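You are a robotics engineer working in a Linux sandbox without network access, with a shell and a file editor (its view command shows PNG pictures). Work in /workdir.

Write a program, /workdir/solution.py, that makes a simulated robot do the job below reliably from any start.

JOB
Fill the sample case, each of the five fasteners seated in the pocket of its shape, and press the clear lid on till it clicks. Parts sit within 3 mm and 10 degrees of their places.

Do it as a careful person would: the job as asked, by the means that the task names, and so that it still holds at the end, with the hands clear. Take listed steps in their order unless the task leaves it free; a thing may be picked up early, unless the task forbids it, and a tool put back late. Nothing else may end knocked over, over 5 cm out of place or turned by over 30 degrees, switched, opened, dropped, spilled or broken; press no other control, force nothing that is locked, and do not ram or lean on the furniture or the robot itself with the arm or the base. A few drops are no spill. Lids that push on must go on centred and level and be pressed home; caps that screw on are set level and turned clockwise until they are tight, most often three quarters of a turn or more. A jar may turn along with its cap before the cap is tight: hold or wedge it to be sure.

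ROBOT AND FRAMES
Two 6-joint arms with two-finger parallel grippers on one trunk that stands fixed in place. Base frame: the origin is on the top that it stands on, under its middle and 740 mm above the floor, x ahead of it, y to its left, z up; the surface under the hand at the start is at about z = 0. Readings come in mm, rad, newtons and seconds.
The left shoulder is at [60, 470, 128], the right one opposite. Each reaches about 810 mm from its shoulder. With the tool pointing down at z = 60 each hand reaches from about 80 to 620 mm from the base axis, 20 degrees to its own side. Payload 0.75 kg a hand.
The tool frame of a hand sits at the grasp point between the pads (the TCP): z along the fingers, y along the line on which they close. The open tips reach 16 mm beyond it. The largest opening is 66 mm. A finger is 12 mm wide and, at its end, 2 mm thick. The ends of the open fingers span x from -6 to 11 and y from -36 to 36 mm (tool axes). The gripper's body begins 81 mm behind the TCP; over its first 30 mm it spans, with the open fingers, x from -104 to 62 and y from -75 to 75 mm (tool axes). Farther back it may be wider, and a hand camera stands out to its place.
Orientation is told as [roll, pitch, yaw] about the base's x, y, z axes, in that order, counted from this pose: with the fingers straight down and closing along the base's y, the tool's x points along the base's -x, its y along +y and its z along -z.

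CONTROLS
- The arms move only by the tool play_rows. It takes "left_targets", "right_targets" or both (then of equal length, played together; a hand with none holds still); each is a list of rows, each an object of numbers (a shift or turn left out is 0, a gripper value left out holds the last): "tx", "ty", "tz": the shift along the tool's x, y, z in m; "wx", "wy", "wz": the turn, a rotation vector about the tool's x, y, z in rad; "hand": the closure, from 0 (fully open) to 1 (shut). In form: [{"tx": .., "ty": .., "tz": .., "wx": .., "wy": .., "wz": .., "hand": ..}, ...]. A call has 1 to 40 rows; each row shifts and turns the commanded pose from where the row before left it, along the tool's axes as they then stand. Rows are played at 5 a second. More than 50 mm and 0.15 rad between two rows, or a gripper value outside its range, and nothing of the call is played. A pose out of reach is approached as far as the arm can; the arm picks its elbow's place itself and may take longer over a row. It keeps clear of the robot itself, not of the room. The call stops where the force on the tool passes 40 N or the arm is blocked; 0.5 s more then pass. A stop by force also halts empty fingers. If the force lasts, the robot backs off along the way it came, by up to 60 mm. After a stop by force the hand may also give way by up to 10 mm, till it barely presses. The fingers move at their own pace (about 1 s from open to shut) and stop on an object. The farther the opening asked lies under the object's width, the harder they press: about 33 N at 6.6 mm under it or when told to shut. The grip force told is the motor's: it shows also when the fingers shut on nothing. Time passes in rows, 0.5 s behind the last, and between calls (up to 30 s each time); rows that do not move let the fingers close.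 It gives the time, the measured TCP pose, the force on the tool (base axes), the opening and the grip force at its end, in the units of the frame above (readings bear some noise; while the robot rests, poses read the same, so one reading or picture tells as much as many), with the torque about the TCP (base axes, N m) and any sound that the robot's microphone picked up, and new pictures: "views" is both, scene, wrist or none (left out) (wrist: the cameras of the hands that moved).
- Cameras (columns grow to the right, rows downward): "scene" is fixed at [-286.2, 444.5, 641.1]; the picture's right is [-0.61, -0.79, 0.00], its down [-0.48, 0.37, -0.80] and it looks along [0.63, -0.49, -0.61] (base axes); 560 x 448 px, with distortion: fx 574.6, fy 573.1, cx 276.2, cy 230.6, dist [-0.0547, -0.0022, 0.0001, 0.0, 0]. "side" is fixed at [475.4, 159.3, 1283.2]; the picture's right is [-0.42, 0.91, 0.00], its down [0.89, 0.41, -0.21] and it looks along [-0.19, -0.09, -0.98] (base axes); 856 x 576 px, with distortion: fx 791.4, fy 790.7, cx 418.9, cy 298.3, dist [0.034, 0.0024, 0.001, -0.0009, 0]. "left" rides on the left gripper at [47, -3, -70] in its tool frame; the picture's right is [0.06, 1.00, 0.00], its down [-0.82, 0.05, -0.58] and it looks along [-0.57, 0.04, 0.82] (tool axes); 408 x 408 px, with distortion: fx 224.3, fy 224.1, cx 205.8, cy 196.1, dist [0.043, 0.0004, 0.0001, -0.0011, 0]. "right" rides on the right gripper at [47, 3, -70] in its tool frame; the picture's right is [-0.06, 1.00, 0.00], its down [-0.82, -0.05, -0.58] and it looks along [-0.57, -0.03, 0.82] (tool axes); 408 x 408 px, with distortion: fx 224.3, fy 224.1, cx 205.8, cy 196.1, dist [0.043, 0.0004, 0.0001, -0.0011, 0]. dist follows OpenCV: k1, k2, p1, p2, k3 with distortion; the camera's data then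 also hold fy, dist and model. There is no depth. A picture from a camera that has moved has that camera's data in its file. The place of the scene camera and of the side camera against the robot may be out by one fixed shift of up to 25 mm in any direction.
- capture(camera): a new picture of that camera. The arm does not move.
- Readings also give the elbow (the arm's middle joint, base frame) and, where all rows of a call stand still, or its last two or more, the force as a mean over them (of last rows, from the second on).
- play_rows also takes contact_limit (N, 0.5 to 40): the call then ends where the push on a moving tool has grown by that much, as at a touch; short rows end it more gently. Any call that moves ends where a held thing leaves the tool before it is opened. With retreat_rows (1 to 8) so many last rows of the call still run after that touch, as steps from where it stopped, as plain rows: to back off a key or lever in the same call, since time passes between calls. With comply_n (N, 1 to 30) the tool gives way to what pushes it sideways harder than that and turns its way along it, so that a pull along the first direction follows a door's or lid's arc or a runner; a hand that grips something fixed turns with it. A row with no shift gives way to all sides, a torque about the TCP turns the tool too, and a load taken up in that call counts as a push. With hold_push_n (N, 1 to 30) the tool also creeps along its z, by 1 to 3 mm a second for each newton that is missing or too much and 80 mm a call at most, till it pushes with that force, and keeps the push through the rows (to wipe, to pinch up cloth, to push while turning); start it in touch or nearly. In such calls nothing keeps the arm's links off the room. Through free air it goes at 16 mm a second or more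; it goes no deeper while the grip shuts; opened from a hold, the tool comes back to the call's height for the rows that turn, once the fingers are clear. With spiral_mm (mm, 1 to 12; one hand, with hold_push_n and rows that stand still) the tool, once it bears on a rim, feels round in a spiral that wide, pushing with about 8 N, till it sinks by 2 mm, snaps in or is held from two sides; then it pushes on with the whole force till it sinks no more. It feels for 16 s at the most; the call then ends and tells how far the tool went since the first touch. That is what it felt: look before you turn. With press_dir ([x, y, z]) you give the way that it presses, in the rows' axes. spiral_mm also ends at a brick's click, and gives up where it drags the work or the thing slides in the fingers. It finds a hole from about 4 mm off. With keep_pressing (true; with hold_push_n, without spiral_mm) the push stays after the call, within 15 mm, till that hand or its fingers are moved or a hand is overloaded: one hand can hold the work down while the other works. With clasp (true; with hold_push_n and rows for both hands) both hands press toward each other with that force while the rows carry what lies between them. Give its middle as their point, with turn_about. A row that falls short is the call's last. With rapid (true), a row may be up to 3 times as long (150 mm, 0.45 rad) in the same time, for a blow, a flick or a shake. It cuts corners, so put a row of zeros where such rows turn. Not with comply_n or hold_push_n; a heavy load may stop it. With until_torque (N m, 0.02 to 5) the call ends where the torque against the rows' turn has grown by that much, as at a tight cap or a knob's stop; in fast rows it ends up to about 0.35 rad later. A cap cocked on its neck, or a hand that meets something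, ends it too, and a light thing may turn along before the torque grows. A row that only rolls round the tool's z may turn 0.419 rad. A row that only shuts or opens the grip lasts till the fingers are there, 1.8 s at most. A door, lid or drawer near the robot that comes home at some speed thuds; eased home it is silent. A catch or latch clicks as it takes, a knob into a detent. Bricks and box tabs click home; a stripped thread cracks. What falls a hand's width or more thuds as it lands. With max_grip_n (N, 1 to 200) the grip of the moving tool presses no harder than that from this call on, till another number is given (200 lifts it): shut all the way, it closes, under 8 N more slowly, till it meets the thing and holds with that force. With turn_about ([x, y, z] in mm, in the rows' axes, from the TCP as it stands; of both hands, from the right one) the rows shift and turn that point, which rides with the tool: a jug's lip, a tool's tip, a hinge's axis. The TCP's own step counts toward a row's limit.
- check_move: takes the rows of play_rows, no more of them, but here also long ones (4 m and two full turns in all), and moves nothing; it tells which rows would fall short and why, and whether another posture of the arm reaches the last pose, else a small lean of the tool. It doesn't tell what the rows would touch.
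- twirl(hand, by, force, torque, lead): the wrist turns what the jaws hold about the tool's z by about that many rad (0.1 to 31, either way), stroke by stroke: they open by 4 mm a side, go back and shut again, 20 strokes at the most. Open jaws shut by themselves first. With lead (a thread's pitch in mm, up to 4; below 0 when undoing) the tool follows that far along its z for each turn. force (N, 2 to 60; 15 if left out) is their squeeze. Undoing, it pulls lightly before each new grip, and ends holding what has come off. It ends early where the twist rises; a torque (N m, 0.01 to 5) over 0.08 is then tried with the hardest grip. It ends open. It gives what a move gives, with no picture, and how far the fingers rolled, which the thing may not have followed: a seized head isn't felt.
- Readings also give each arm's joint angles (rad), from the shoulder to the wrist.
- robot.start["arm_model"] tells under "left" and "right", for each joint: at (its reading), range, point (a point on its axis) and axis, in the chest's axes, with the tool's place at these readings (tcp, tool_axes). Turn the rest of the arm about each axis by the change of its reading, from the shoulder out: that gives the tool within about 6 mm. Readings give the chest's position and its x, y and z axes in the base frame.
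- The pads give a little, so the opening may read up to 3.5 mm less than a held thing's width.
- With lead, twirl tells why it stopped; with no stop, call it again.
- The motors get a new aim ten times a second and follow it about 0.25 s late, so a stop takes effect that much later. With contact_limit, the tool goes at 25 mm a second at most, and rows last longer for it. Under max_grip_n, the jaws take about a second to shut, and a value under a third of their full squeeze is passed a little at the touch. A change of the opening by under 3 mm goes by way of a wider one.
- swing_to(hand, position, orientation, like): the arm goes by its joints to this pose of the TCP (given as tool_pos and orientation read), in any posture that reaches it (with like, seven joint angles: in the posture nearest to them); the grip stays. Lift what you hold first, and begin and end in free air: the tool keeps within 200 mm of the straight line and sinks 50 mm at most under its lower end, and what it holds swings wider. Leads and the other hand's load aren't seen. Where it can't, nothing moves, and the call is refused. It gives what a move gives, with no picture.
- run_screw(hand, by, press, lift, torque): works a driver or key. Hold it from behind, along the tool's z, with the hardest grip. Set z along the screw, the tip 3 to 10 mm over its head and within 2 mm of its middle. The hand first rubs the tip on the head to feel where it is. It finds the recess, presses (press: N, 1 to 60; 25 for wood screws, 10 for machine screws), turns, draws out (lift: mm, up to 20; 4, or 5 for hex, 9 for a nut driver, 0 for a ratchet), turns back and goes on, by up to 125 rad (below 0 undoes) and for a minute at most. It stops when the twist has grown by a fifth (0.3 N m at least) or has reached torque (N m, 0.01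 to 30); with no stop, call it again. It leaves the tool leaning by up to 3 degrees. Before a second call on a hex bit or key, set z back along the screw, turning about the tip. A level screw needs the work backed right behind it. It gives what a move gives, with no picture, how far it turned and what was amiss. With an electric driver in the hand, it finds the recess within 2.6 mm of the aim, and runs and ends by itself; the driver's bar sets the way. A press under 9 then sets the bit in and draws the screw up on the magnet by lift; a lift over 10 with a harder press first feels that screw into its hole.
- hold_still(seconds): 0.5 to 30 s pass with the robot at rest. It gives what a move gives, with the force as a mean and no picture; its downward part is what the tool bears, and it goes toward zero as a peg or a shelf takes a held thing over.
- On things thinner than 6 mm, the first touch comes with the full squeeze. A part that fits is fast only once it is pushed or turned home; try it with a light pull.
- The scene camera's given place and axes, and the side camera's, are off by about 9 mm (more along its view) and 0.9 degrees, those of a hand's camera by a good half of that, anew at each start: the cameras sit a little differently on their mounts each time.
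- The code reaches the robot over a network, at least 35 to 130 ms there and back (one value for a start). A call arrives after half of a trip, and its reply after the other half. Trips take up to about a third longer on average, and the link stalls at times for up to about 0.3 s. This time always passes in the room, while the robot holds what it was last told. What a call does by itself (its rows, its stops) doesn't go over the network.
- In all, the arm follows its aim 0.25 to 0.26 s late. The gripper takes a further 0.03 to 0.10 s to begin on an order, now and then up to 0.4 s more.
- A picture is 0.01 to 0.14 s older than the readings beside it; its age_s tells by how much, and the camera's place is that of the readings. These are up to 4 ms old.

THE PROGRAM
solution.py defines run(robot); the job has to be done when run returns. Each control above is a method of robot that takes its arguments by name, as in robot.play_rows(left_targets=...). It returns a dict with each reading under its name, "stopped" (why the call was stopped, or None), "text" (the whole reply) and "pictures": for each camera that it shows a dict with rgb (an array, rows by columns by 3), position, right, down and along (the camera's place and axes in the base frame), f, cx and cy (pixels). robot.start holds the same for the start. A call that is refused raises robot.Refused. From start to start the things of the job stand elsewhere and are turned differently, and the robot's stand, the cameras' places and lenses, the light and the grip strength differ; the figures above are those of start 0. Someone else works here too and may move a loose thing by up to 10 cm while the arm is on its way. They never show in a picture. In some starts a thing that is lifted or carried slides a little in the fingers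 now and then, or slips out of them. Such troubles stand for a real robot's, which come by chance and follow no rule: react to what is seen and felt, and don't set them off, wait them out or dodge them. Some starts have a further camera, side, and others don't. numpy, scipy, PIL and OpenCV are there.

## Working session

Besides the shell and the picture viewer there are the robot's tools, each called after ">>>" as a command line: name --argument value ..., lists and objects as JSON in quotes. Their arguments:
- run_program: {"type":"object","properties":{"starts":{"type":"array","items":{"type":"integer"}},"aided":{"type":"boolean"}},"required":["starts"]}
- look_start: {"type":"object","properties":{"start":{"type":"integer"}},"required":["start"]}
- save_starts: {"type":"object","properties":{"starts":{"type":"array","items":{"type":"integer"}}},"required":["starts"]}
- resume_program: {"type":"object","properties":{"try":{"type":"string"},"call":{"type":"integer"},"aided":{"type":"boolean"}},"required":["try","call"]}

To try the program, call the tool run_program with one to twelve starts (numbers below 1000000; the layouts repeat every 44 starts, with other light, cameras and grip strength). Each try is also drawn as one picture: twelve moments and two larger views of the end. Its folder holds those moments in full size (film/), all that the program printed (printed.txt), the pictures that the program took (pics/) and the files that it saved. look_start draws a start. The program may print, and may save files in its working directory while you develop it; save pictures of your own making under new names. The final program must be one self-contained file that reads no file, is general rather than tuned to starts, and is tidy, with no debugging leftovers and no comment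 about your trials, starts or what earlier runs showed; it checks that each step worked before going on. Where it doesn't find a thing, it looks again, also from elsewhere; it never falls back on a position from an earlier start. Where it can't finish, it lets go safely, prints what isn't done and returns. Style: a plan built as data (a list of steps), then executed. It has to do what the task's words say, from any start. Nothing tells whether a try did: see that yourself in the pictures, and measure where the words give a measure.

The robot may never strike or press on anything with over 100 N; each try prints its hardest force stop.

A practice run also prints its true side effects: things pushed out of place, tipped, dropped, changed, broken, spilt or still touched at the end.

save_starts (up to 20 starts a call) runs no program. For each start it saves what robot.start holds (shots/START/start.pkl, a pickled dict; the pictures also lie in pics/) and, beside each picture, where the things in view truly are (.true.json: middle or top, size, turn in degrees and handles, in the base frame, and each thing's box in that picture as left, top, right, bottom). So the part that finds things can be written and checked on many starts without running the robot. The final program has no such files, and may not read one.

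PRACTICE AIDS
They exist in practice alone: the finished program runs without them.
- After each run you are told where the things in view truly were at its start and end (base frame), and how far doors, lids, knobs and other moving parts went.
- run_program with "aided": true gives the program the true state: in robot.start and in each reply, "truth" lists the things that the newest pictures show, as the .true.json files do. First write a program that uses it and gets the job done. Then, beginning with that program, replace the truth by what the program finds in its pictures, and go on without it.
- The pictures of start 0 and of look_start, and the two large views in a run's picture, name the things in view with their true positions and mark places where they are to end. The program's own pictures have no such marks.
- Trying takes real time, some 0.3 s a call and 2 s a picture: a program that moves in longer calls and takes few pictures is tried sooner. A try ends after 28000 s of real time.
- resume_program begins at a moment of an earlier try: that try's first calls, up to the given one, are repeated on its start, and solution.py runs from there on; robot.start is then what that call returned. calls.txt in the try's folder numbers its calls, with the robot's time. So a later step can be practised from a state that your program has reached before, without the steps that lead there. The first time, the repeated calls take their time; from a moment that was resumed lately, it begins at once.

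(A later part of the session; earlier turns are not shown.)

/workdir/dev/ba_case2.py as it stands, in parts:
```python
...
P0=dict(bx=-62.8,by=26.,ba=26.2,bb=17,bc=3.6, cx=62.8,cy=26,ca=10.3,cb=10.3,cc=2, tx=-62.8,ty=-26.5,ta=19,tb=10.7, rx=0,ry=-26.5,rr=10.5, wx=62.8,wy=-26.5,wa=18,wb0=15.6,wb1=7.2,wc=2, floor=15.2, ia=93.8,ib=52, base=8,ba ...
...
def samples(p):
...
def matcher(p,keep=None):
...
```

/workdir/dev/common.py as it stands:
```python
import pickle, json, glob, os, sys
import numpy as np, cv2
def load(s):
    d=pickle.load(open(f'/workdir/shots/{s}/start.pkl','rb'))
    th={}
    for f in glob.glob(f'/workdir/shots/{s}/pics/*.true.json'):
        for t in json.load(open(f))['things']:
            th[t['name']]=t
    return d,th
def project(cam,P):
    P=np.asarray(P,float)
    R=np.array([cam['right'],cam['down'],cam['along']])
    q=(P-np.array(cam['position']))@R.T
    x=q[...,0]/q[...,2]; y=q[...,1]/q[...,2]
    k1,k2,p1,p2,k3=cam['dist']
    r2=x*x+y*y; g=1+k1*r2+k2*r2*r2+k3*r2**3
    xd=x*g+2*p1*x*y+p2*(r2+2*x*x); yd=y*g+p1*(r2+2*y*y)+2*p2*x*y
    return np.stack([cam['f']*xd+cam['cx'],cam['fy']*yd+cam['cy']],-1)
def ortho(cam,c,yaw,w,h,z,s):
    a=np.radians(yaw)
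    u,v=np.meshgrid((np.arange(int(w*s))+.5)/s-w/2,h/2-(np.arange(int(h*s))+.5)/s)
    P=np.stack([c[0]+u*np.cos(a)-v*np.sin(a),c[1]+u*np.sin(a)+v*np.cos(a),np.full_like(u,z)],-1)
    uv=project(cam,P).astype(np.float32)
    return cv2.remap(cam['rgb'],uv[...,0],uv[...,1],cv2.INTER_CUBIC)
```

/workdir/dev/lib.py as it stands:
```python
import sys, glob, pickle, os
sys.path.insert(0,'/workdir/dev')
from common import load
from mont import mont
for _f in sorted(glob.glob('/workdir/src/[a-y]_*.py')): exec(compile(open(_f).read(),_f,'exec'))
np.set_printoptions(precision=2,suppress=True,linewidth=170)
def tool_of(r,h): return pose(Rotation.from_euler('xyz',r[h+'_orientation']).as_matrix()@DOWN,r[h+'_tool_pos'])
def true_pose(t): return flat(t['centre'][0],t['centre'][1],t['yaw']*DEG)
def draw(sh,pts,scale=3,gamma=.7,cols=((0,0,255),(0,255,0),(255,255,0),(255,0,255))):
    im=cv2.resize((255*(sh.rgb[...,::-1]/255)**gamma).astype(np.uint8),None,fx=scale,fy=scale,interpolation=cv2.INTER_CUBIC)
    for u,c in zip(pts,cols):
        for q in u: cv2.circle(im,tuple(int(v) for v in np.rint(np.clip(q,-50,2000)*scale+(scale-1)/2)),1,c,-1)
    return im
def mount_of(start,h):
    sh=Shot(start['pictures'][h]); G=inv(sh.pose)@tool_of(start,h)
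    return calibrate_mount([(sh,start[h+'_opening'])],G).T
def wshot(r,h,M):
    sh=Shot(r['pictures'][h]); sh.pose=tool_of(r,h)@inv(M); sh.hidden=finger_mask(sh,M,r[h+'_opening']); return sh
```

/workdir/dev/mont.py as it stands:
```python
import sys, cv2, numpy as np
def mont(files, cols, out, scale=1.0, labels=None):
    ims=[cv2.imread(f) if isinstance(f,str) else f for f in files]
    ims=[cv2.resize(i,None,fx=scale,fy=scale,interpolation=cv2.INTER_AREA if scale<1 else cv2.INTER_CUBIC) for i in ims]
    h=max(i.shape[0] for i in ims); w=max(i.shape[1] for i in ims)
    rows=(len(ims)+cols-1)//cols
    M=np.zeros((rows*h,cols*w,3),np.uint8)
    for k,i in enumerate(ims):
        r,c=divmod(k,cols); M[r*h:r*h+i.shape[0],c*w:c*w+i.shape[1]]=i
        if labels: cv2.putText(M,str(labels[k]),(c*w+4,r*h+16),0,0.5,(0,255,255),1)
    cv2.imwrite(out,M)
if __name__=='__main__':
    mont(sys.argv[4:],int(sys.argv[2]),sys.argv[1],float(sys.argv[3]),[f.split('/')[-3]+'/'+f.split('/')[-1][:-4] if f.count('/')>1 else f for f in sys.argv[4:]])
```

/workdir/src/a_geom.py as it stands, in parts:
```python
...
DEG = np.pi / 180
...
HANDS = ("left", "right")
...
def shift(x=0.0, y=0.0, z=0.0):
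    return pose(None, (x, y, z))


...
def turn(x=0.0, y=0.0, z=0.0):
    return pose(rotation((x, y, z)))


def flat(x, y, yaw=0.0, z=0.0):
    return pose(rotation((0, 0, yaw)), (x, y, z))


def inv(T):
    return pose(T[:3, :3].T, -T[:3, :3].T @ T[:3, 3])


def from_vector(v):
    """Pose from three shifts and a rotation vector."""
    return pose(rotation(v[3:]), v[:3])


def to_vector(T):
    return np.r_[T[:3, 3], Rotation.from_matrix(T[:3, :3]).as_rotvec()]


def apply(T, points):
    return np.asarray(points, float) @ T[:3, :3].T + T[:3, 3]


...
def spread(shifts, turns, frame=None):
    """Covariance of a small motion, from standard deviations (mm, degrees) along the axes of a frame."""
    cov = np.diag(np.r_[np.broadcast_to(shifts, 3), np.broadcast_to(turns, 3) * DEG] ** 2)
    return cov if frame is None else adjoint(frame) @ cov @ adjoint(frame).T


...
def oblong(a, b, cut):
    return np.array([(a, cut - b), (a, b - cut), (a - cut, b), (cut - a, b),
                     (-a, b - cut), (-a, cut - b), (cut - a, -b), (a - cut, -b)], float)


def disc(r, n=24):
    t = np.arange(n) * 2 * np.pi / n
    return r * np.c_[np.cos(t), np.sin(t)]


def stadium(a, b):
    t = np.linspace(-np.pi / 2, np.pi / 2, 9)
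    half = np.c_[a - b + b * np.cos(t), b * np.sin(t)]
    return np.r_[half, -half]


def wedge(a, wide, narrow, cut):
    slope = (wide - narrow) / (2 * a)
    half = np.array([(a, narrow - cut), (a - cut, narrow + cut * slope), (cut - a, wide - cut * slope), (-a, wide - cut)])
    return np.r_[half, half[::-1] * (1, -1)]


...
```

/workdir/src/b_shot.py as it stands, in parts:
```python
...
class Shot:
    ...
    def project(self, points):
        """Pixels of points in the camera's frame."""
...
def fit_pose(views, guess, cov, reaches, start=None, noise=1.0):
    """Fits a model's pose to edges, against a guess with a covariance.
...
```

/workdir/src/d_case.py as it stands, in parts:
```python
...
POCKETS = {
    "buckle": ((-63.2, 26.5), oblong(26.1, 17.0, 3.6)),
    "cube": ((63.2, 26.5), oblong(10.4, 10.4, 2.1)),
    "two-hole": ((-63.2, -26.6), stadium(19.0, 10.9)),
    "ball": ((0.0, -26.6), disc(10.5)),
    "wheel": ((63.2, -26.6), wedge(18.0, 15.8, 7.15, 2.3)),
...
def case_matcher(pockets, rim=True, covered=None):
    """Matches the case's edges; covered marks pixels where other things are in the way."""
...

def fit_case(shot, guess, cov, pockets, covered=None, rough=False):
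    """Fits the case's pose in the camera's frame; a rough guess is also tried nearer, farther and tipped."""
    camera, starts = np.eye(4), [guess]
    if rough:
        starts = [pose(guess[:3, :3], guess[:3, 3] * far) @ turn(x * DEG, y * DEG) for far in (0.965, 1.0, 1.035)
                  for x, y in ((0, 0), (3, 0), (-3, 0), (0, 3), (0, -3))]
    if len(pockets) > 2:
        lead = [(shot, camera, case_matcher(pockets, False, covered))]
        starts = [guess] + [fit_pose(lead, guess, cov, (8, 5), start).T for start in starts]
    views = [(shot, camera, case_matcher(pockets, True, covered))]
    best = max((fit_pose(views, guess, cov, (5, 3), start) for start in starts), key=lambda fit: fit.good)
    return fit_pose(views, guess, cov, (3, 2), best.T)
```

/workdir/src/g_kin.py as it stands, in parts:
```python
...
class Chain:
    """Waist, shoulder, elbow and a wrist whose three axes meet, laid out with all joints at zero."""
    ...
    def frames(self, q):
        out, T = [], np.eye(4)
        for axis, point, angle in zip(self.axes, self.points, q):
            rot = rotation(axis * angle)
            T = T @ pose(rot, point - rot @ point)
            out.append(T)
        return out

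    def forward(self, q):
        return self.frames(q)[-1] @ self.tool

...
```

```bash
cd /workdir; python - <<'EOF'
s=open('src/d_case.py').read()
a=s.index('def fit_case'); 
s=s[:a]+'''def fit_case(shot, guess, cov, pockets, covered=None):
    """Fits the case's pose in the camera's frame: on all edges, from the guess and as led by the pockets alone."""
    camera, starts = np.eye(4), [guess]
    if len(pockets) > 1:
        starts.append(fit_pose([(shot, camera, case_matcher(pockets, False, covered))], guess, cov, (8, 6, 4)).T)
    views = [(shot, camera, case_matcher(pockets, True, covered))]
    return max((fit_pose(views, guess, cov, (5, 3, 2), start) for start in starts), key=lambda fit: fit.good)


'''
open('src/d_case.py','w').write(s)
EOF
cat > dev/t16.py <<'EOF'
from lib import *
from scipy.optimize import least_squares
def model(C,q,x):
    # x: 6 offsets, sag shoulder, sag elbow, sag wrist pitch, sag forearm roll, base z, base tilt x,y, mount(6)
    F=C.frames(q); ax=np.array([f[:3,:3]@a for f,a in zip(F,C.axes)]); pt=np.array([apply(f,p) for f,p in zip(F,C.points)])
    tip=(F[-1]@C.tool)[:3,3]
    masses=[((pt[1]+pt[2])/2,.8,1),((pt[2]+pt[4])/2,.7,2),((pt[4]*.55+tip*.45),.9,5)]
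    tau=np.array([sum(m*np.dot(np.cross(c-pt[j],[0,0,-1]),ax[j]) for c,m,l in masses if l>=j) for j in range(6)])/1000*9.81
    dq=x[:6]*DEG+np.r_[0,x[6],x[7],x[9],x[8],0]*tau*DEG
    B=shift(*C.shoulder)@turn(x[11]*DEG,x[12]*DEG,0)@shift(*-C.shoulder)@shift(z=x[10])
    return B@C.forward(q+dq)@inv(C.forward(q)),from_vector(np.r_[x[13:16],x[16:19]*DEG])
sets={'off':list(range(6)),'off+sag':list(range(8)),'off+sag4':list(range(10)),'off+sag+base':list(range(8))+[10,11,12],'off+mount':list(range(6))+list(range(13,19)),'off+sag+mount':list(range(8))+list(range(13,19)),'all':list(range(19))}
sig=np.r_[[2]*6,[.5]*4,3,.5,.5,[1]*3,[.4]*3]
for run in ('008_start28','008_start33'):
    log=pickle.load(open(f'/workdir/runs/{run}/log.pkl','rb')); R={t:r for t,r,c in log}
    st,M,out=pickle.load(open(f'/workdir/dev/fits_{run}.pkl','rb'))
    for h in HANDS:
        C=Chain(st,h)
        D=[list(o) for o in out if o[0]==h]
        Tc0=true_pose(D[0][8])
        def res(v,idx,D,raw=False):
            x=np.zeros(19); x[idx]=v[3:]; Tc=Tc0@flat(v[0],v[1],v[2]*DEG); o=[]
            for d in D:
                E,Mm=model(C,d[2],x); pred=M[h]@inv(E@d[3]@Mm)@Tc
                e=to_vector(inv(pred)@d[4]); cov=d[5]+spread(.3,.1,inv(pred))
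                o.append(np.r_[e[:3],e[3:]/DEG] if raw else np.linalg.solve(np.linalg.cholesky(cov),e))
            return np.array(o) if raw else np.r_[np.concatenate(o),v[3:]/sig[idx],v[:3]/[.3,.3,.3]]
        idx=sets['off+sag+mount']
        G=[d for d in D if d[6]>.84]
        v=least_squares(res,np.zeros(3+len(idx)),args=(idx,G),loss='soft_l1').x
        x=np.zeros(19); x[idx]=v[3:]; Tc=Tc0@flat(v[0],v[1],v[2]*DEG)
        for d in D:
            E,Mm=model(C,d[2],x); pred=M[h]@inv(E@d[3]@Mm)@Tc
            f=fit_case(wshot(R[d[1]],h,M[h]),pred,spread(3,1.5,inv(pred)),list(POCKETS)); d[4:8]=f.T,f.cov,f.share,f.good
        print(run,h,'shares',np.sort([d[6] for d in D])[:10])
        pickle.dump(D,open(f'/workdir/dev/refit_{run}_{h}.pkl','wb'))
        for name,idx in sets.items():
            s=least_squares(res,np.zeros(3+len(idx)),args=(idx,D),loss='soft_l1'); e=res(s.x,idx,D,True)
            print(f'  {name:14s} cost {s.cost:6.1f} rms',e.std(0),'x',s.x[3:])
EOF
cd dev; python t16.py
```

```text
008_start28 left shares [0.77 0.78 0.79 0.8  0.81 0.81 0.82 0.82 0.82 0.83]
  off            cost  266.9 rms [1.03 0.91 0.83 0.53 0.25 0.1 ] x [-1.13 -0.54 -0.29  2.93  1.14 -0.83]
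  off+sag        cost  261.2 rms [0.92 0.77 0.94 0.53 0.27 0.1 ] x [-1.11 -0.68 -2.57  2.93  1.14 -0.81  0.03  0.62]
  off+sag4       cost  226.3 rms [0.65 0.57 0.84 0.58 0.33 0.16] x [-1.28 -0.86  0.87  2.95  1.31 -0.84  0.04 -0.31  1.6   0.72]
  off+sag+base   cost  201.9 rms [0.74 0.7  0.97 0.37 0.28 0.12] x [-0.93  1.74 -3.08  2.94  0.49 -0.57 -0.06  0.73  7.63 -0.64 -0.49]
  off+mount      cost  113.2 rms [0.48 0.51 0.77 0.33 0.18 0.1 ] x [-1.42 -0.2   0.09  3.03  0.98 -0.43  1.1   0.04 -4.71  0.16 -0.21  0.  ]
  off+sag+mount  cost  109.8 rms [0.5  0.53 0.71 0.33 0.18 0.1 ] x [-1.43 -0.5   0.73  3.02  0.94 -0.42  0.04 -0.15  1.12  0.04 -4.81  0.16 -0.19  0.  ]
  all            cost  101.2 rms [0.56 0.49 0.65 0.28 0.18 0.1 ] x [-1.43  0.08  1.24  3.09  0.97 -0.39  0.03 -0.3   0.05 -0.11 -1.39 -0.34 -0.49  0.94  0.03 -5.51  0.17 -0.09  0.01]
008_start28 right shares [0.87 0.88 0.88 0.89 0.91 0.91 0.92 0.95 0.96 0.97]
  off            cost   40.1 rms [0.79 0.59 0.34 0.26 0.19 0.11] x [-0.08 -0.46  0.45  0.82 -0.37  0.91]
  off+sag        cost   39.7 rms [0.76 0.57 0.36 0.26 0.2  0.1 ] x [-0.04 -0.21  0.33  0.8  -0.36  0.96 -0.02  0.  ]
  off+sag4       cost   30.6 rms [0.58 0.28 0.4  0.39 0.17 0.11] x [-0.21 -0.69  0.86  1.02 -0.17  0.8  -0.   -0.03 -0.56  1.14]
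  off+sag+base   cost   37.8 rms [0.76 0.74 0.37 0.3  0.19 0.08] x [-0.16 -1.2   0.67  0.76 -0.12  0.82  0.01 -0.04 -2.54 -0.25  0.32]
  off+mount      cost   18.3 rms [0.53 0.33 0.34 0.14 0.18 0.06] x [-0.07 -0.21 -0.02  0.66  0.08  1.19  2.72  0.65 -1.08  0.05 -0.28  0.04]
  off+sag+mount  cost   18.2 rms [0.5  0.33 0.34 0.14 0.18 0.06] x [-0.07 -0.15  0.52  0.66  0.08  1.19 -0.01 -0.14  2.72  0.66 -1.14  0.05 -0.28  0.04]
  all            cost   15.7 rms [0.4  0.29 0.3  0.12 0.16 0.07] x [-0.1   0.04  0.33  0.8   0.1   1.22 -0.01 -0.06 -0.32  0.37  1.55 -0.09 -0.35  2.81  0.57 -0.63 -0.1  -0.48  0.04]
008_start33 left shares [0.8  0.82 0.85 0.85 0.86 0.86 0.86 0.86 0.86 0.87]
  off            cost  286.1 rms [1.33 1.07 0.84 0.4  0.26 0.16] x [ 0.67  0.04 -0.95 -3.11  1.88 -1.39]
  off+sag        cost  269.9 rms [1.12 0.87 0.89 0.39 0.29 0.17] x [ 0.65  0.43 -3.42 -3.05  1.92 -1.38 -0.04  0.64]
  off+sag4       cost  224.0 rms [0.65 0.65 0.78 0.43 0.39 0.22] x [ 0.63  0.65  0.61 -3.05  2.13 -1.38 -0.07 -0.54  2.05  0.46]
  off+sag+base   cost  185.5 rms [0.73 0.65 0.97 0.32 0.32 0.12] x [ 0.66  1.95 -3.42 -3.09  0.88 -1.22 -0.09  0.78  9.02 -0.36 -0.09]
  off+mount      cost  114.0 rms [0.48 0.47 0.67 0.28 0.23 0.11] x [ 0.25  0.24 -0.24 -2.98  1.46 -1.18  0.82 -0.02 -5.3   0.17 -0.09  0.03]
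  off+sag+mount  cost  112.6 rms [0.48 0.49 0.65 0.28 0.23 0.11] x [ 0.28  0.49  0.   -2.98  1.47 -1.21 -0.03 -0.09  0.81 -0.01 -5.3   0.18 -0.1   0.03]
  all            cost  103.3 rms [0.46 0.41 0.69 0.28 0.24 0.1 ] x [ 0.52  1.04  0.05 -3.02  1.4  -1.24 -0.09 -0.22  0.45 -0.56  2.57  0.19  0.2   0.95  0.04 -4.07  0.17 -0.16  0.03]
008_start33 right shares [0.88 0.88 0.88 0.89 0.89 0.91 0.92 0.93 0.94 0.94]
  off            cost   33.9 rms [0.72 0.53 0.38 0.31 0.15 0.1 ] x [-0.6  -0.7   0.3   1.16  0.99 -2.68]
  off+sag        cost   33.8 rms [0.73 0.54 0.36 0.31 0.15 0.11] x [-0.61 -0.8   0.39  1.17  0.99 -2.7   0.01 -0.01]
  off+sag4       cost   28.3 rms [0.52 0.48 0.34 0.39 0.12 0.11] x [-0.67 -1.02  0.59  1.25  1.07 -2.76  0.02 -0.02 -0.17  0.77]
  off+sag+base   cost   31.1 rms [0.62 0.55 0.37 0.34 0.14 0.08] x [-0.64 -1.36  0.58  1.01  1.1  -2.89  0.02 -0.05 -0.85 -0.17  0.47]
  off+mount      cost   17.2 rms [0.25 0.35 0.37 0.19 0.14 0.08] x [-0.6  -0.38 -0.09  0.99  1.26 -2.51  1.63  0.5  -1.73 -0.14 -0.27 -0.06]
  off+sag+mount  cost   17.1 rms [0.25 0.36 0.37 0.19 0.14 0.07] x [-0.6  -0.51 -0.12  1.    1.25 -2.52  0.01  0.01  1.63  0.49 -1.55 -0.16 -0.24 -0.06]
  all            cost   16.5 rms [0.28 0.36 0.35 0.16 0.14 0.07] x [-0.61 -0.24 -0.15  1.02  1.18 -2.51  0.01  0.02  0.17  0.06  1.6   0.14 -0.18  2.07  0.51 -0.81 -0.21 -0.31 -0.06]
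```

```bash
cd /workdir; cat > dev/t17.py <<'EOF'
from lib import *
from scipy.optimize import least_squares
print({(h,)+tuple(np.round([p['f'],p['fy'],p['cx'],p['cy'],*p['dist']],4)) for s in range(44) for h,p in load(s)[0]['pictures'].items() if h in HANDS})
def torques(C,q):
    F=C.frames(q); ax=np.array([f[:3,:3]@a for f,a in zip(F,C.axes)]); pt=np.array([apply(f,p) for f,p in zip(F,C.points)])
    T=F[-1]@C.tool
    masses=[((pt[1]+pt[2])/2,.8,1),((pt[2]+pt[4])/2,.7,2),(apply(T,[0,0,-120.]),.7,5),(apply(T,[70,0,-90.]),.15,5)]
    return np.array([sum(m*np.dot(np.cross(c-pt[j],[0,0,-1]),ax[j]) for c,m,l in masses if l>=j) for j in range(6)])/1000*9.81
names=['o0','o1','o2','o3','o4','o5','s1','s2','s3','s4','b3','b4','b5','z','tx','ty','mx','my','mz','mrx','mry','mrz','scale','foc']
sig=dict(zip(names,[2]*6+[.5,.5,2,2,1,1,1,3,.5,.5,2,2,2,.4,.4,.4,2,2]))
def predict(C,d,M,p,Tc):
    q=d[2]; tau=d[9]
    dq=np.array([p['o%d'%i] for i in range(6)])+np.r_[0,p['s1'],p['s2'],p['s3'],p['s4'],0]*tau+np.r_[0,0,0,p['b3'],p['b4'],p['b5']]*np.tanh(tau/.05)
    B=shift(*C.shoulder)@turn(p['tx']*DEG,p['ty']*DEG,0)@shift(*-C.shoulder)@shift(z=p['z'])
    E=B@C.forward(q+dq*DEG)@d[10]
    P=M@inv(E@d[3]@from_vector(np.r_[p['mx'],p['my'],p['mz'],np.array([p['mrx'],p['mry'],p['mrz']])*DEG]))@Tc@shift(z=18)
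    P[:3,3]*=1+p['scale']/100
    return P@shift(z=-18)
O=names[:6]
sets=[O+['scale'],O+['mz'],O+['scale','z'],O+['mz','z'],O+['s3','s4'],O+['b3','b4'],O+['b3','b4','b5','scale'],O+['b3','b4','scale','z'],O+['s3','s4','scale','z'],O+['b3','b4','mz','z'],O+['b3','b4','mx','mz','scale','z','mrx','mry','tx','ty']]
for run in ('008_start28','008_start33'):
    st,M,out=pickle.load(open(f'/workdir/dev/fits_{run}.pkl','rb'))
    for h in HANDS[:1]:
        C=Chain(st,h); D=pickle.load(open(f'/workdir/dev/refit_{run}_{h}.pkl','rb'))
        for d in D: d+=[torques(C,d[2]),inv(C.forward(d[2]))]
        Tc0=true_pose(D[0][8])
        def res(v,idx,raw=False):
            p=dict.fromkeys(names,0.); p.update(zip(idx,v[3:])); Tc=Tc0@flat(v[0],v[1],v[2]*DEG); o=[]
            for d in D:
                pred=predict(C,d,M[h],p,Tc)
                e=to_vector(inv(pred)@d[4]); cov=d[5]+spread(.3,.1,inv(pred))
                o.append(np.r_[e[:3],e[3:]/DEG] if raw else np.linalg.solve(np.linalg.cholesky(cov),e))
            return np.array(o) if raw else np.r_[np.concatenate(o),v[3:]/[sig[i] for i in idx],v[:3]/[.3,.3,.3]]
        print(run,h)
        for idx in sets:
            s=least_squares(res,np.zeros(3+len(idx)),args=(idx,),loss='soft_l1'); e=res(s.x,idx,True)
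            print(f'  cost {s.cost:6.1f} rms',e.std(0),s.x[3:9],' '.join(f'{n}={v:.2f}' for n,v in zip(idx[6:],s.x[9:])))
EOF
cd dev; python t17.py
```

```text
{('left', np.float64(224.3), np.float64(224.1), np.float64(205.8), np.float64(196.1), np.float64(0.043), np.float64(0.0004), np.float64(0.0001), np.float64(-0.0011), np.float64(0.0)), ('right', np.float64(224.3), np.float64(224.1), np.float64(205.8), np.float64(196.1), np.float64(0.043), np.float64(0.0004), np.float64(0.0001), np.float64(-0.0011), np.float64(0.0))}
008_start28 left
  cost  114.4 rms [0.45 0.72 0.74 0.44 0.23 0.09] [-1.41 -0.41  0.18  3.01  1.01 -0.48] scale=1.80
  cost  146.8 rms [0.6  0.73 0.78 0.43 0.23 0.09] [-1.39 -0.13  0.14  3.02  0.85 -0.53] mz=-5.70
  cost  112.4 rms [0.42 0.72 0.71 0.43 0.23 0.09] [-1.42 -0.31  0.23  3.02  0.89 -0.48] scale=1.71 z=1.25
  cost  145.5 rms [0.62 0.72 0.81 0.43 0.23 0.09] [-1.42 -0.22  0.13  3.02  0.95 -0.52] mz=-6.18 z=-1.29
  cost  256.7 rms [0.89 0.79 0.84 0.54 0.28 0.12] [-1.11 -0.45 -0.44  2.93  1.24 -0.85] s3=0.17 s4=1.14
  cost  256.6 rms [0.91 0.8  0.82 0.54 0.28 0.12] [-1.11 -0.45 -0.43  2.93  1.24 -0.81] b3=0.02 b4=0.13
  cost  113.3 rms [0.46 0.69 0.73 0.43 0.23 0.09] [-1.41 -0.39  0.15  3.02  1.02 -0.47] b3=-0.03 b4=0.02 b5=0.01 scale=1.80
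  cost  111.2 rms [0.44 0.69 0.7  0.43 0.23 0.09] [-1.41 -0.27  0.19  3.03  0.91 -0.48] b3=-0.02 b4=0.03 scale=1.71 z=1.29
  cost  111.9 rms [0.42 0.7  0.71 0.43 0.23 0.09] [-1.42 -0.29  0.21  3.02  0.9  -0.48] s3=-0.03 s4=0.19 scale=1.70 z=1.30
  cost  127.7 rms [0.54 0.61 0.8  0.38 0.23 0.09] [-1.37 -0.19  0.04  3.04  0.98 -0.48] b3=-0.16 b4=-0.10 mz=-8.06 z=-3.50
  cost   80.7 rms [0.41 0.34 0.72 0.28 0.18 0.1 ] [-1.43  0.13  0.29  3.06  0.84 -0.38] b3=-0.02 b4=-0.01 mx=-0.00 mz=-1.19 scale=1.66 z=-0.05 mrx=0.18 mry=-0.13 tx=-0.29 ty=-0.42
008_start33 left
  cost  125.8 rms [0.48 0.73 0.7  0.33 0.25 0.12] [ 0.3   0.04 -0.25 -2.96  1.61 -1.14] scale=1.85
  cost  141.3 rms [0.62 0.74 0.7  0.33 0.25 0.1 ] [ 0.28  0.29 -0.14 -3.02  1.32 -1.17] mz=-6.28
  cost  117.8 rms [0.44 0.69 0.69 0.33 0.25 0.1 ] [ 0.33  0.22 -0.1  -2.98  1.32 -1.09] scale=1.68 z=2.44
  cost  140.9 rms [0.62 0.74 0.69 0.33 0.25 0.1 ] [ 0.27  0.25 -0.16 -3.01  1.38 -1.18] mz=-6.54 z=-0.67
  cost  264.1 rms [1.04 0.91 0.86 0.42 0.29 0.19] [ 0.68  0.17 -1.15 -3.1   2.01 -1.42] s3=0.24 s4=1.76
  cost  269.0 rms [1.12 0.96 0.81 0.42 0.28 0.19] [ 0.67  0.13 -1.09 -3.1   2.   -1.41] b3=0.05 b4=0.18
  cost  124.7 rms [0.48 0.72 0.7  0.34 0.25 0.13] [ 0.3   0.07 -0.31 -2.96  1.65 -1.15] b3=0.00 b4=0.04 b5=-0.02 scale=1.81
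  cost  115.5 rms [0.43 0.68 0.69 0.34 0.25 0.1 ] [ 0.34  0.27 -0.15 -2.98  1.35 -1.09] b3=0.01 b4=0.05 scale=1.61 z=2.63
  cost  114.8 rms [0.42 0.66 0.69 0.34 0.25 0.1 ] [ 0.33  0.26 -0.14 -2.98  1.34 -1.1 ] s3=0.16 s4=0.43 scale=1.59 z=2.67
  cost  133.9 rms [0.58 0.63 0.74 0.29 0.26 0.1 ] [ 0.3   0.32 -0.29 -3.    1.44 -1.19] b3=-0.11 b4=-0.04 mz=-7.48 z=-1.87
  cost   98.0 rms [0.39 0.41 0.69 0.26 0.23 0.1 ] [ 0.29  0.5  -0.12 -3.    1.33 -1.15] b3=0.01 b4=0.01 mx=0.17 mz=-1.82 scale=1.22 z=1.58 mrx=0.16 mry=-0.06 tx=-0.23 ty=-0.11
```

```bash
cd /workdir; cat dev/ba_case2.py
```

```text
from lib import *
from scipy.optimize import least_squares
P0=dict(bx=-62.8,by=26.,ba=26.2,bb=17,bc=3.6, cx=62.8,cy=26,ca=10.3,cb=10.3,cc=2, tx=-62.8,ty=-26.5,ta=19,tb=10.7, rx=0,ry=-26.5,rr=10.5, wx=62.8,wy=-26.5,wa=18,wb0=15.6,wb1=7.2,wc=2, floor=15.2, ia=93.8,ib=52, base=8,ba2=100,bb2=59,band=11,banda=93.8,bandb=52,bottom=0.5,bias=0.0,bias2=0.0)
def polys(p):
    return [oblong(p['ba'],p['bb'],p['bc'])+(p['bx'],p['by']),oblong(p['ca'],p['cb'],p['cc'])+(p['cx'],p['cy']),stadium(p['ta'],p['tb'])+(p['tx'],p['ty']),disc(p['rr'])+(p['rx'],p['ry']),wedge(p['wa'],p['wb0'],p['wb1'],p['wc'])+(p['wx'],p['wy']),oblong(p['ia'],p['ib'],2),oblong(100,59,2),oblong(p['banda'],p['bandb'],2),oblong(p['banda'],p['bandb'],2),oblong(p['ba2'],p['bb2'],2)]
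def samples(p):
    out=[]
    for k,(g,g0) in enumerate(zip(polys(p),polys(P0))):
        for i in range(len(g)):
            a,b=g[i],g[(i+1)%len(g)]; L0=np.linalg.norm(g0[(i+1)%len(g)]-g0[i])
            if k>=5 and L0<5: continue
            n=max(1,int(L0/(2.5 if k<5 else 5))); t=(b-a)/np.linalg.norm(b-a)
            out.append(np.c_[np.full(n,k),a+(b-a)*((np.arange(n)+.5)/n)[:,None],np.tile(t,(n,1))])
    return np.concatenate(out)
def levels(p): return np.array([21,p['floor'],p['base'],p['bottom'],p['band']])
def classify(p,S,eye):
    k=S[:,0].astype(int); xy=S[:,1:3]; n=np.c_[S[:,4],-S[:,3]]
    slope=((eye[:2]-xy)*n).sum(1)/(eye[2]-15); facing=slope>0
    lev=np.select([k<5,k==5,k==6,k==7,k==8],[np.where(facing,0,1),0,3,1,4],2)
    z=levels(p)[lev]; G=polys(p); ok=np.ones(len(S),bool)
    def at(zz): return eye[:2]+(xy-eye[:2])*((zz-eye[2])/(z-eye[2]))[:,None]
    for i in range(5):
        m=k==i
        ok[m]&=np.where(lev[m]==0,outside(G[i],at(p['floor'])[m])<-.3,outside(G[i],at(21)[m])<-.3)
    m=k==5; ok[m]&=~facing[m]&(outside(G[6],at(p['base'])[m])>1.)
    m=k==6; ok[m]&=facing[m]
    m=k==9; ok[m]&=~facing[m]&(outside(G[5],at(21)[m])>1.)
    m=(k==7)|(k==8); ok[m]&=slope[m]>.45
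    out=np.c_[n,0*k]*np.where(k<5,-1,1)[:,None]; out[k==7]=(0,0,-1); out[k==8]=(0,0,1)
    return lev,ok,out
def pts(p,S,lev): return np.c_[S[:,1:3],levels(p)[lev]]
def matcher(p,keep=None):
    S=samples(p)
    def match(sh,T,reach):
        lev,ok,out=classify(p,S,inv(T)[:3,3]); P=pts(p,S,lev)
        u,n=image_normals(sh,T,P,np.c_[S[:,3:5],0*lev],out); ok&=sh.shows(u+reach*n,2)&sh.shows(u-reach*n,2)
        off,f=find_steps(sh.grey,u,n,reach,5)
        if keep is not None: keep.update(lev=lev,ok=ok&f,n=n,m=u+off[:,None]*n)
        return P[ok],n[ok],(u+off[:,None]*n)[ok],f[ok]
    return match
def coarse(sh,guess,p,yaws=np.arange(-8,9,2)):
    st=2.; x,y=np.meshgrid(np.arange(-110,111,st),np.arange(-70,71,st)); xy=np.stack([x,y],-1); G=polys(p)
    tp=np.where(outside(G[5],xy)<0,-1.,0); tp[outside(G[6],xy)>2]=1; tp[(np.abs(x)<27)&(np.abs(y-26)<16)]=0
    for g in G[:5]: tp[outside(g,xy)<0]=3
    g=np.tanh((np.log(sh.rgb.max(2)+1)-np.log(.68*np.median(sh.rgb.max(2)[~sh.hidden&(sh.grey>80)])))/.15).astype(np.float32); best=(-1e9,)
    for a in yaws:
        F=guess@turn(z=a*DEG); im,ok=sh.top_view(g,F@shift(z=20),(140,100),st)
        sc=cv2.matchTemplate(im*ok,tp.astype(np.float32),cv2.TM_CCORR); j,i=np.unravel_index(sc.argmax(),sc.shape)
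        if sc.max()>best[0]: best=(sc.max(),F@shift(i*st-30,j*st-30))
    return best[1]
def track(sh,guess,p=P0):
    W=coarse(sh,guess,p); G=inv(sh.pose)@W
    return fit_pose([(sh,np.eye(4),matcher(p))],G,spread((4,4,8),3),(8,6,4,3,2))
if __name__=='__main__':
    Vs=[]
    for run in ('005_start0','006_start39'):
        L=pickle.load(open(f'runs/{run}/log.pkl','rb')); t=[t for t in L[0][1]['truth'] if t['name']=='sample case'][0]; M=mount_of(L[0][1],'left')
        for tag,r,c in L:
            if tag.startswith('case_') or tag.startswith('sample case'):
                sh=wshot(r,'left',M); f=track(sh,true_pose(t))
                Vs.append(dict(sh=sh,T=f.T,tag=tag,W=true_pose(t),M=M,share=f.share))
    p=dict(P0); keys=list(p)
    def res(V,q,S,x):
        ok=V['ok']; return ((V['sh'].project(apply(V['T']@from_vector(x),pts(q,S,V['lev'])[ok]))-V['m'][ok])*V['n'][ok]).sum(1)+np.where(S[ok,0]<5,q['bias'],q['bias2'])
    for it in range(4):
        for V in Vs: matcher(p,V)(V['sh'],V['T'],3 if it<2 else 2)
        x=np.r_[[p[k] for k in keys],np.zeros(6*len(Vs))]; nk=len(keys)
        for _ in range(3):
            def f(x):
                q=dict(zip(keys,x)); S=samples(q); return [res(V,q,S,x[nk+6*i:][:6]) for i,V in enumerate(Vs)]
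            e=f(x); idx=np.cumsum([0]+[len(v) for v in e]); e=np.concatenate(e); J=np.zeros((len(e),len(x)))
            for j in range(nk): d=x.copy(); d[j]+=1e-4; J[:,j]=(np.concatenate(f(d))-e)/1e-4
            for j in range(6):
                d=x.copy(); d[nk+j::6]+=1e-5; c=(np.concatenate(f(d))-e)/1e-5
                for i in range(len(Vs)): J[idx[i]:idx[i+1],nk+6*i+j]=c[idx[i]:idx[i+1]]
            w=1/(1+(e/.3)**2); H=J.T@(J*w[:,None]); pr=np.zeros(len(x)); pr[keys.index('bottom')]=1e4; 
            x=x-np.linalg.solve(H+np.diag(pr+1e-3),J.T@(w*e)+pr*(x-.3))
        p=dict(zip(keys,x))
        for i,V in enumerate(Vs): V['T']=V['T']@from_vector(x[nk+6*i:][:6])
        print(np.median(np.abs(e)))
    print({k:round(float(v),2) for k,v in p.items()})
    S=samples(p)
    for k in range(10):
        e=np.concatenate([res(V,p,S,np.zeros(6))[S[V['ok'],0]==k] for V in Vs]); print(k,len(e),np.percentile(e,[10,50,90]))
    for V in Vs:
        true_tool=V['W']@inv(V['T'])@V['M']; read=V['sh'].pose@V['M']
        print(V['tag'].ljust(20),V['ok'].sum(),round(V['share'],2),true_tool[:3,3]-read[:3,3],to_vector(true_tool@inv(read))[3:]/DEG)
```

```bash
cd /workdir; cat > dev/ba_case3.py <<'EOF'
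from ba_case2 import *
import ba_case2
from scipy.linalg import solve
p=dict(P0); 
p.update(bx=-62.1,by=26,ba=25.6,bb=16.7,cx=62.1,cy=26,ca=10.2,cb=10.2,tx=-62.1,ty=-26.1,ta=18.7,tb=10.7,ry=-26.1,rr=10.3,wx=62.1,wy=-26.1,wa=17.7,wb0=15.5,wb1=7,floor=16,ia=92.8,ib=51.8,base=9.5,ba2=98.2,bb2=57.8,band=10,banda=92.8,bandb=51.8,pa=98.2,pb=57.8,lead=0.,top=21.,bandtop=16.)
def polys(p):
    return [oblong(p['ba'],p['bb'],p['bc'])+(p['bx'],p['by']),oblong(p['ca'],p['cb'],p['cc'])+(p['cx'],p['cy']),stadium(p['ta'],p['tb'])+(p['tx'],p['ty']),disc(p['rr'])+(p['rx'],p['ry']),wedge(p['wa'],p['wb0'],p['wb1'],p['wc'])+(p['wx'],p['wy']),oblong(p['ia'],p['ib'],2),oblong(p.get('pa',98),p.get('pb',58),2),oblong(p['banda'],p['bandb'],2),oblong(p['banda'],p['bandb'],2),oblong(p['ba2'],p['bb2'],2)]
ba_case2.polys=polys
def pts(p,S,lev):
    P=np.c_[S[:,1:3],np.array([p['top'],p['floor'],p['base'],p['bottom'],p['band']])[lev]]
    m=(S[:,0]<5)&(lev==0); P[m,:2]+=p['lead']*np.c_[S[m,4],-S[m,3]]
    P[S[:,0]==7,2]=p['bandtop']
    return P
ba_case2.pts=pts
sets=[];Vs=[]
for run in ('008_start28','008_start33'):
    log=pickle.load(open(f'/workdir/runs/{run}/log.pkl','rb')); R={t:r for t,r,c in log}
    st,M,out=pickle.load(open(f'/workdir/dev/fits_{run}.pkl','rb'))
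    for h in HANDS:
        D=pickle.load(open(f'/workdir/dev/refit_{run}_{h}.pkl','rb'))
        sets.append(dict(C=Chain(st,h),M=M[h],Tc=true_pose(D[0][8]),x=np.zeros(18),name=run+h))
        for d in D:
            T=d[4]@shift(z=18); T[:3,3]/=1.018; T=T@shift(z=-18)
            Vs.append(dict(sh=wshot(R[d[1]],h,M[h]),T=T,q=d[2],rd=d[3],s=len(sets)-1,tag=d[1]))
def predicted(s,V,x):
    C=s['C']; B=shift(*C.shoulder)@turn(x[15]*DEG,x[16]*DEG,0)@shift(*-C.shoulder)@shift(z=x[17])
    E=B@C.forward(V['q']+x[:6]*DEG)@inv(C.forward(V['q']))
    return s['M']@inv(E@V['rd']@from_vector(np.r_[x[6:9],x[9:12]*DEG]))@s['Tc']@flat(x[12],x[13],x[14]*DEG)
sx=np.r_[[2]*6,[.5]*3,[.3]*3,.3,.3,.3,.2,.2,1.]
keys=list(p); nk=len(keys); ns=18*len(sets)
def res(V,q,S,x):
    ok=V['ok']; return ((V['sh'].project(apply(V['T']@from_vector(x),pts(q,S,V['lev'])[ok]))-V['m'][ok])*V['n'][ok]).sum(1)+np.where(S[ok,0]<5,q['bias'],q['bias2'])
def link(s,V,x,v):
    e=to_vector(predicted(s,V,x)@inv(V['T']@from_vector(v))); return e/np.r_[[.3]*3,[.12*DEG]*3]
for it in range(7):
    if it<4:
        for V in Vs: matcher(p,V)(V['sh'],V['T'],3 if it<2 else 2)
    N=nk+ns+6*len(Vs); H=np.zeros((N,N)); g=np.zeros(N); S=samples(p)
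    pert=[]
    for k in keys: q=dict(p); q[k]+=1e-4; pert.append((q,samples(q)))
    E=[];LK=[]
    for i,V in enumerate(Vs):
        e=res(V,p,S,np.zeros(6)); E.append(e)
        J=np.c_[np.array([(res(V,q,Sq,np.zeros(6))-e)/1e-4 for q,Sq in pert]).T,np.array([(res(V,p,S,d*1e-5)-e)/1e-5 for d in np.eye(6)]).T]
        w=1/(1+(e/.4)**2)/.7**2; ix=np.r_[:nk,nk+ns+6*i:nk+ns+6*i+6]
        H[np.ix_(ix,ix)]+=J.T@(J*w[:,None]); g[ix]+=J.T@(w*e)
        s=sets[V['s']]; e=link(s,V,s['x'],np.zeros(6)); LK.append(e)
        J=np.c_[np.array([(link(s,V,s['x']+d*1e-4,np.zeros(6))-e)/1e-4 for d in np.eye(18)]).T,np.array([(link(s,V,s['x'],d*1e-5)-e)/1e-5 for d in np.eye(6)]).T]
        ix=np.r_[nk+18*V['s']:nk+18*V['s']+18,nk+ns+6*i:nk+ns+6*i+6]
        H[np.ix_(ix,ix)]+=J.T@J; g[ix]+=J.T@e
    for j,s in enumerate(sets):
        ix=np.arange(nk+18*j,nk+18*j+18); H[ix,ix]+=1/sx**2; g[ix]+=s['x']/sx**2
    H[np.arange(nk),np.arange(nk)]+=1e-2
    for k,v in (('top',21),('rx',0)): j=keys.index(k); H[j,j]+=1e4; g[j]+=1e4*(p[k]-v)
    d=-solve(H,g,assume_a='pos')
    for j,k in enumerate(keys): p[k]+=d[j]
    for j,s in enumerate(sets): s['x']=s['x']+d[nk+18*j:][:18]
    for i,V in enumerate(Vs): V['T']=V['T']@from_vector(d[nk+ns+6*i:][:6])
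    print(it,np.median(np.abs(np.concatenate(E))),np.array(LK).std(0))
print({k:round(float(v),2) for k,v in p.items()})
for s in sets: print(s['name'],s['x'])
for k in range(10):
    e=np.concatenate([res(V,p,S,np.zeros(6))[S[V['ok'],0]==k] for V in Vs]); print(k,len(e),np.percentile(e,[10,25,50,75,90]))
pickle.dump((p,sets,[{k:v for k,v in V.items() if k!='sh'} for V in Vs]),open('/workdir/dev/case_ba3.pkl','wb'))
EOF
cd dev; time python ba_case3.py
```

```text
0 0.1764739155769401 [11.98  7.93  8.75 17.81 14.52 16.62]
1 0.13113905861974057 [0.51 0.72 0.91 0.54 0.47 0.48]
2 0.12259362418754162 [0.3  0.38 0.64 0.46 0.42 0.38]
3 0.12076877753967166 [0.3  0.36 0.6  0.45 0.41 0.35]
4 0.12019487750860408 [0.3  0.36 0.59 0.45 0.4  0.34]
5 0.11986764472839824 [0.3  0.36 0.58 0.45 0.4  0.34]
6 0.119458956711768 [0.3  0.36 0.58 0.45 0.4  0.33]
{'bx': -62.1, 'by': 26.1, 'ba': 25.55, 'bb': 16.49, 'bc': 3.6, 'cx': 61.95, 'cy': 26.13, 'ca': 9.98, 'cb': 9.92, 'cc': 2.08, 'tx': -62.07, 'ty': -25.95, 'ta': 18.38, 'tb': 10.5, 'rx': -0.0, 'ry': -25.85, 'rr': 10.14, 'wx': 62.02, 'wy': -25.87, 'wa': 17.51, 'wb0': 15.21, 'wb1': 7.01, 'wc': 3.39, 'floor': 16.93, 'ia': 92.7, 'ib': 51.72, 'base': 9.55, 'ba2': 99.42, 'bb2': 58.09, 'band': 8.58, 'banda': 92.08, 'bandb': 51.29, 'bottom': 0.57, 'bias': 0.11, 'bias2': 0.2, 'pa': 98.54, 'pb': 57.63, 'lead': 0.15, 'top': 21.0, 'bandtop': 16.22}
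008_start28left [-1.43 -0.01  0.22  3.02  0.85 -0.44 -0.13  0.01 -0.78  0.17 -0.03  0.    0.29  0.09  0.7  -0.18 -0.12  1.41]
008_start28right [-0.07  0.14 -0.38  0.74  0.24  1.29  0.54  0.23  0.03 -0.06 -0.23  0.03 -0.18  0.11  0.28 -0.11 -0.17 -0.36]
008_start33left [ 0.6   0.5  -0.51 -3.04  1.45 -1.22 -0.24 -0.06  0.01  0.14 -0.    0.03 -2.15 -1.4   0.48 -0.09  0.08  2.3 ]
008_start33right [-0.59  0.03 -0.47  1.03  1.41 -2.4  -0.02  0.18  0.12 -0.16 -0.17 -0.05  0.01 -0.02 -0.08  0.03 -0.02  0.1 ]
0 5437 [-0.22 -0.1   0.    0.09  0.17]
1 2245 [-0.31 -0.13  0.    0.12  0.22]
2 2452 [-0.24 -0.12  0.01  0.11  0.21]
3 2057 [-0.31 -0.13  0.01  0.12  0.23]
4 3603 [-0.29 -0.12  0.01  0.12  0.22]
5 3005 [-0.18 -0.09 -0.01  0.09  0.18]
6 1880 [-0.68 -0.25  0.    0.25  0.77]
7 446 [-0.4  -0.18  0.02  0.2   0.32]
8 438 [-0.15 -0.06  0.02  0.11  0.18]
9 4693 [-0.31 -0.15 -0.02  0.14  0.42]
real	0m20.064s
user	0m31.741s
sys	0m0.558s
```

```bash
cd /workdir; cat > dev/t18.py <<'EOF'
from lib import *
L=pickle.load(open('/workdir/runs/006_start39/log.pkl','rb')); st=L[0][1]; M=mount_of(st,'left')
print([t for t,r,c in L if r.get('pictures')][:30])
for t in st['truth']: print(t['name'],t['centre'],t['size'],t['yaw'])
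ims=[];lab=[];cnt={}
for tag,r,c in L:
    if '|' not in tag: continue
    n=tag.split('|')[0]
    if 'case' in n or 'lid' in n: continue
    cnt[n]=cnt.get(n,0)+1
    if cnt[n] not in (1,3,5,6,8,10): continue
    sh=wshot(r,'left',M); t=[t for t in r['truth'] if t['name']==n]
    if not t: continue
    p=apply(inv(sh.pose),t[0]['centre']); u=sh.project(p); w=224*36/p[2]
    A=np.array([[w/150,0,u[0]-w],[0,w/150,u[1]-w]])
    im=cv2.warpAffine(sh.rgb[...,::-1].astype(np.uint8),A,(300,300),flags=cv2.INTER_CUBIC|cv2.WARP_INVERSE_MAP)
    ims.append(im); lab.append(tag[-24:])
mont(ims,6,'/workdir/view/a.png',1,lab)
EOF
cd dev && python t18.py
```

```text
['start', 'two-hole stopper|-135', 'two-hole stopper|-90', 'two-hole stopper|-45', 'two-hole stopper|0', 'two-hole stopper|45', 'two-hole stopper|90', 'two-hole stopper|135', 'two-hole stopper|top1', 'two-hole stopper|top2', 'two-hole stopper|low', 'ball stopper|-135', 'ball stopper|-90', 'ball stopper|-45', 'ball stopper|0', 'ball stopper|45', 'ball stopper|90', 'ball stopper|135', 'ball stopper|top1', 'ball stopper|top2', 'ball stopper|low', 'wheel stopper|-135', 'wheel stopper|-90', 'wheel stopper|-45', 'wheel stopper|0', 'wheel stopper|45', 'wheel stopper|90', 'wheel stopper|135', 'wheel stopper|top1', 'wheel stopper|top2']
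sample case [280.0, 261.0, 11.0] [200.0, 118.0, 21.0] -94.0
two-hole stopper [197.0, 31.0, 7.0] [36.0, 20.0, 14.0] 29.0
ball stopper [414.0, 125.0, 11.0] [19.0, 19.0, 21.0] -75.0
wheel stopper [162.0, 285.0, 7.0] [34.0, 28.0, 14.0] 36.0
strap buckle [266.0, 56.0, 7.0] [50.0, 32.0, 13.0] -7.0
cube stopper [143.0, 172.0, 11.0] [19.0, 19.0, 21.0] 136.0
case lid [450.0, 270.0, 25.0] [193.0, 111.0, 50.0] 74.0
spool [305.0, -550.0, 29.0] [56.0, 53.0, 58.0] -90.0
dispenser foot [325.0, -380.0, 49.0] [130.0, 130.0, 98.0] -90.0
empty spool [415.0, -620.0, 29.0] [56.0, 53.0, 58.0] -90.0
leaflet [604.0, -380.0, 133.0] [420.0, 193.0, 265.0] -90.0
scrap tray [335.0, -180.0, 13.0] [140.0, 140.0, 25.0] -90.0
stock carton [655.0, 250.0, 50.0] [180.0, 120.0, 100.0] -93.0
stock carton [645.0, 520.0, 60.0] [220.0, 140.0, 120.0] -88.0
```

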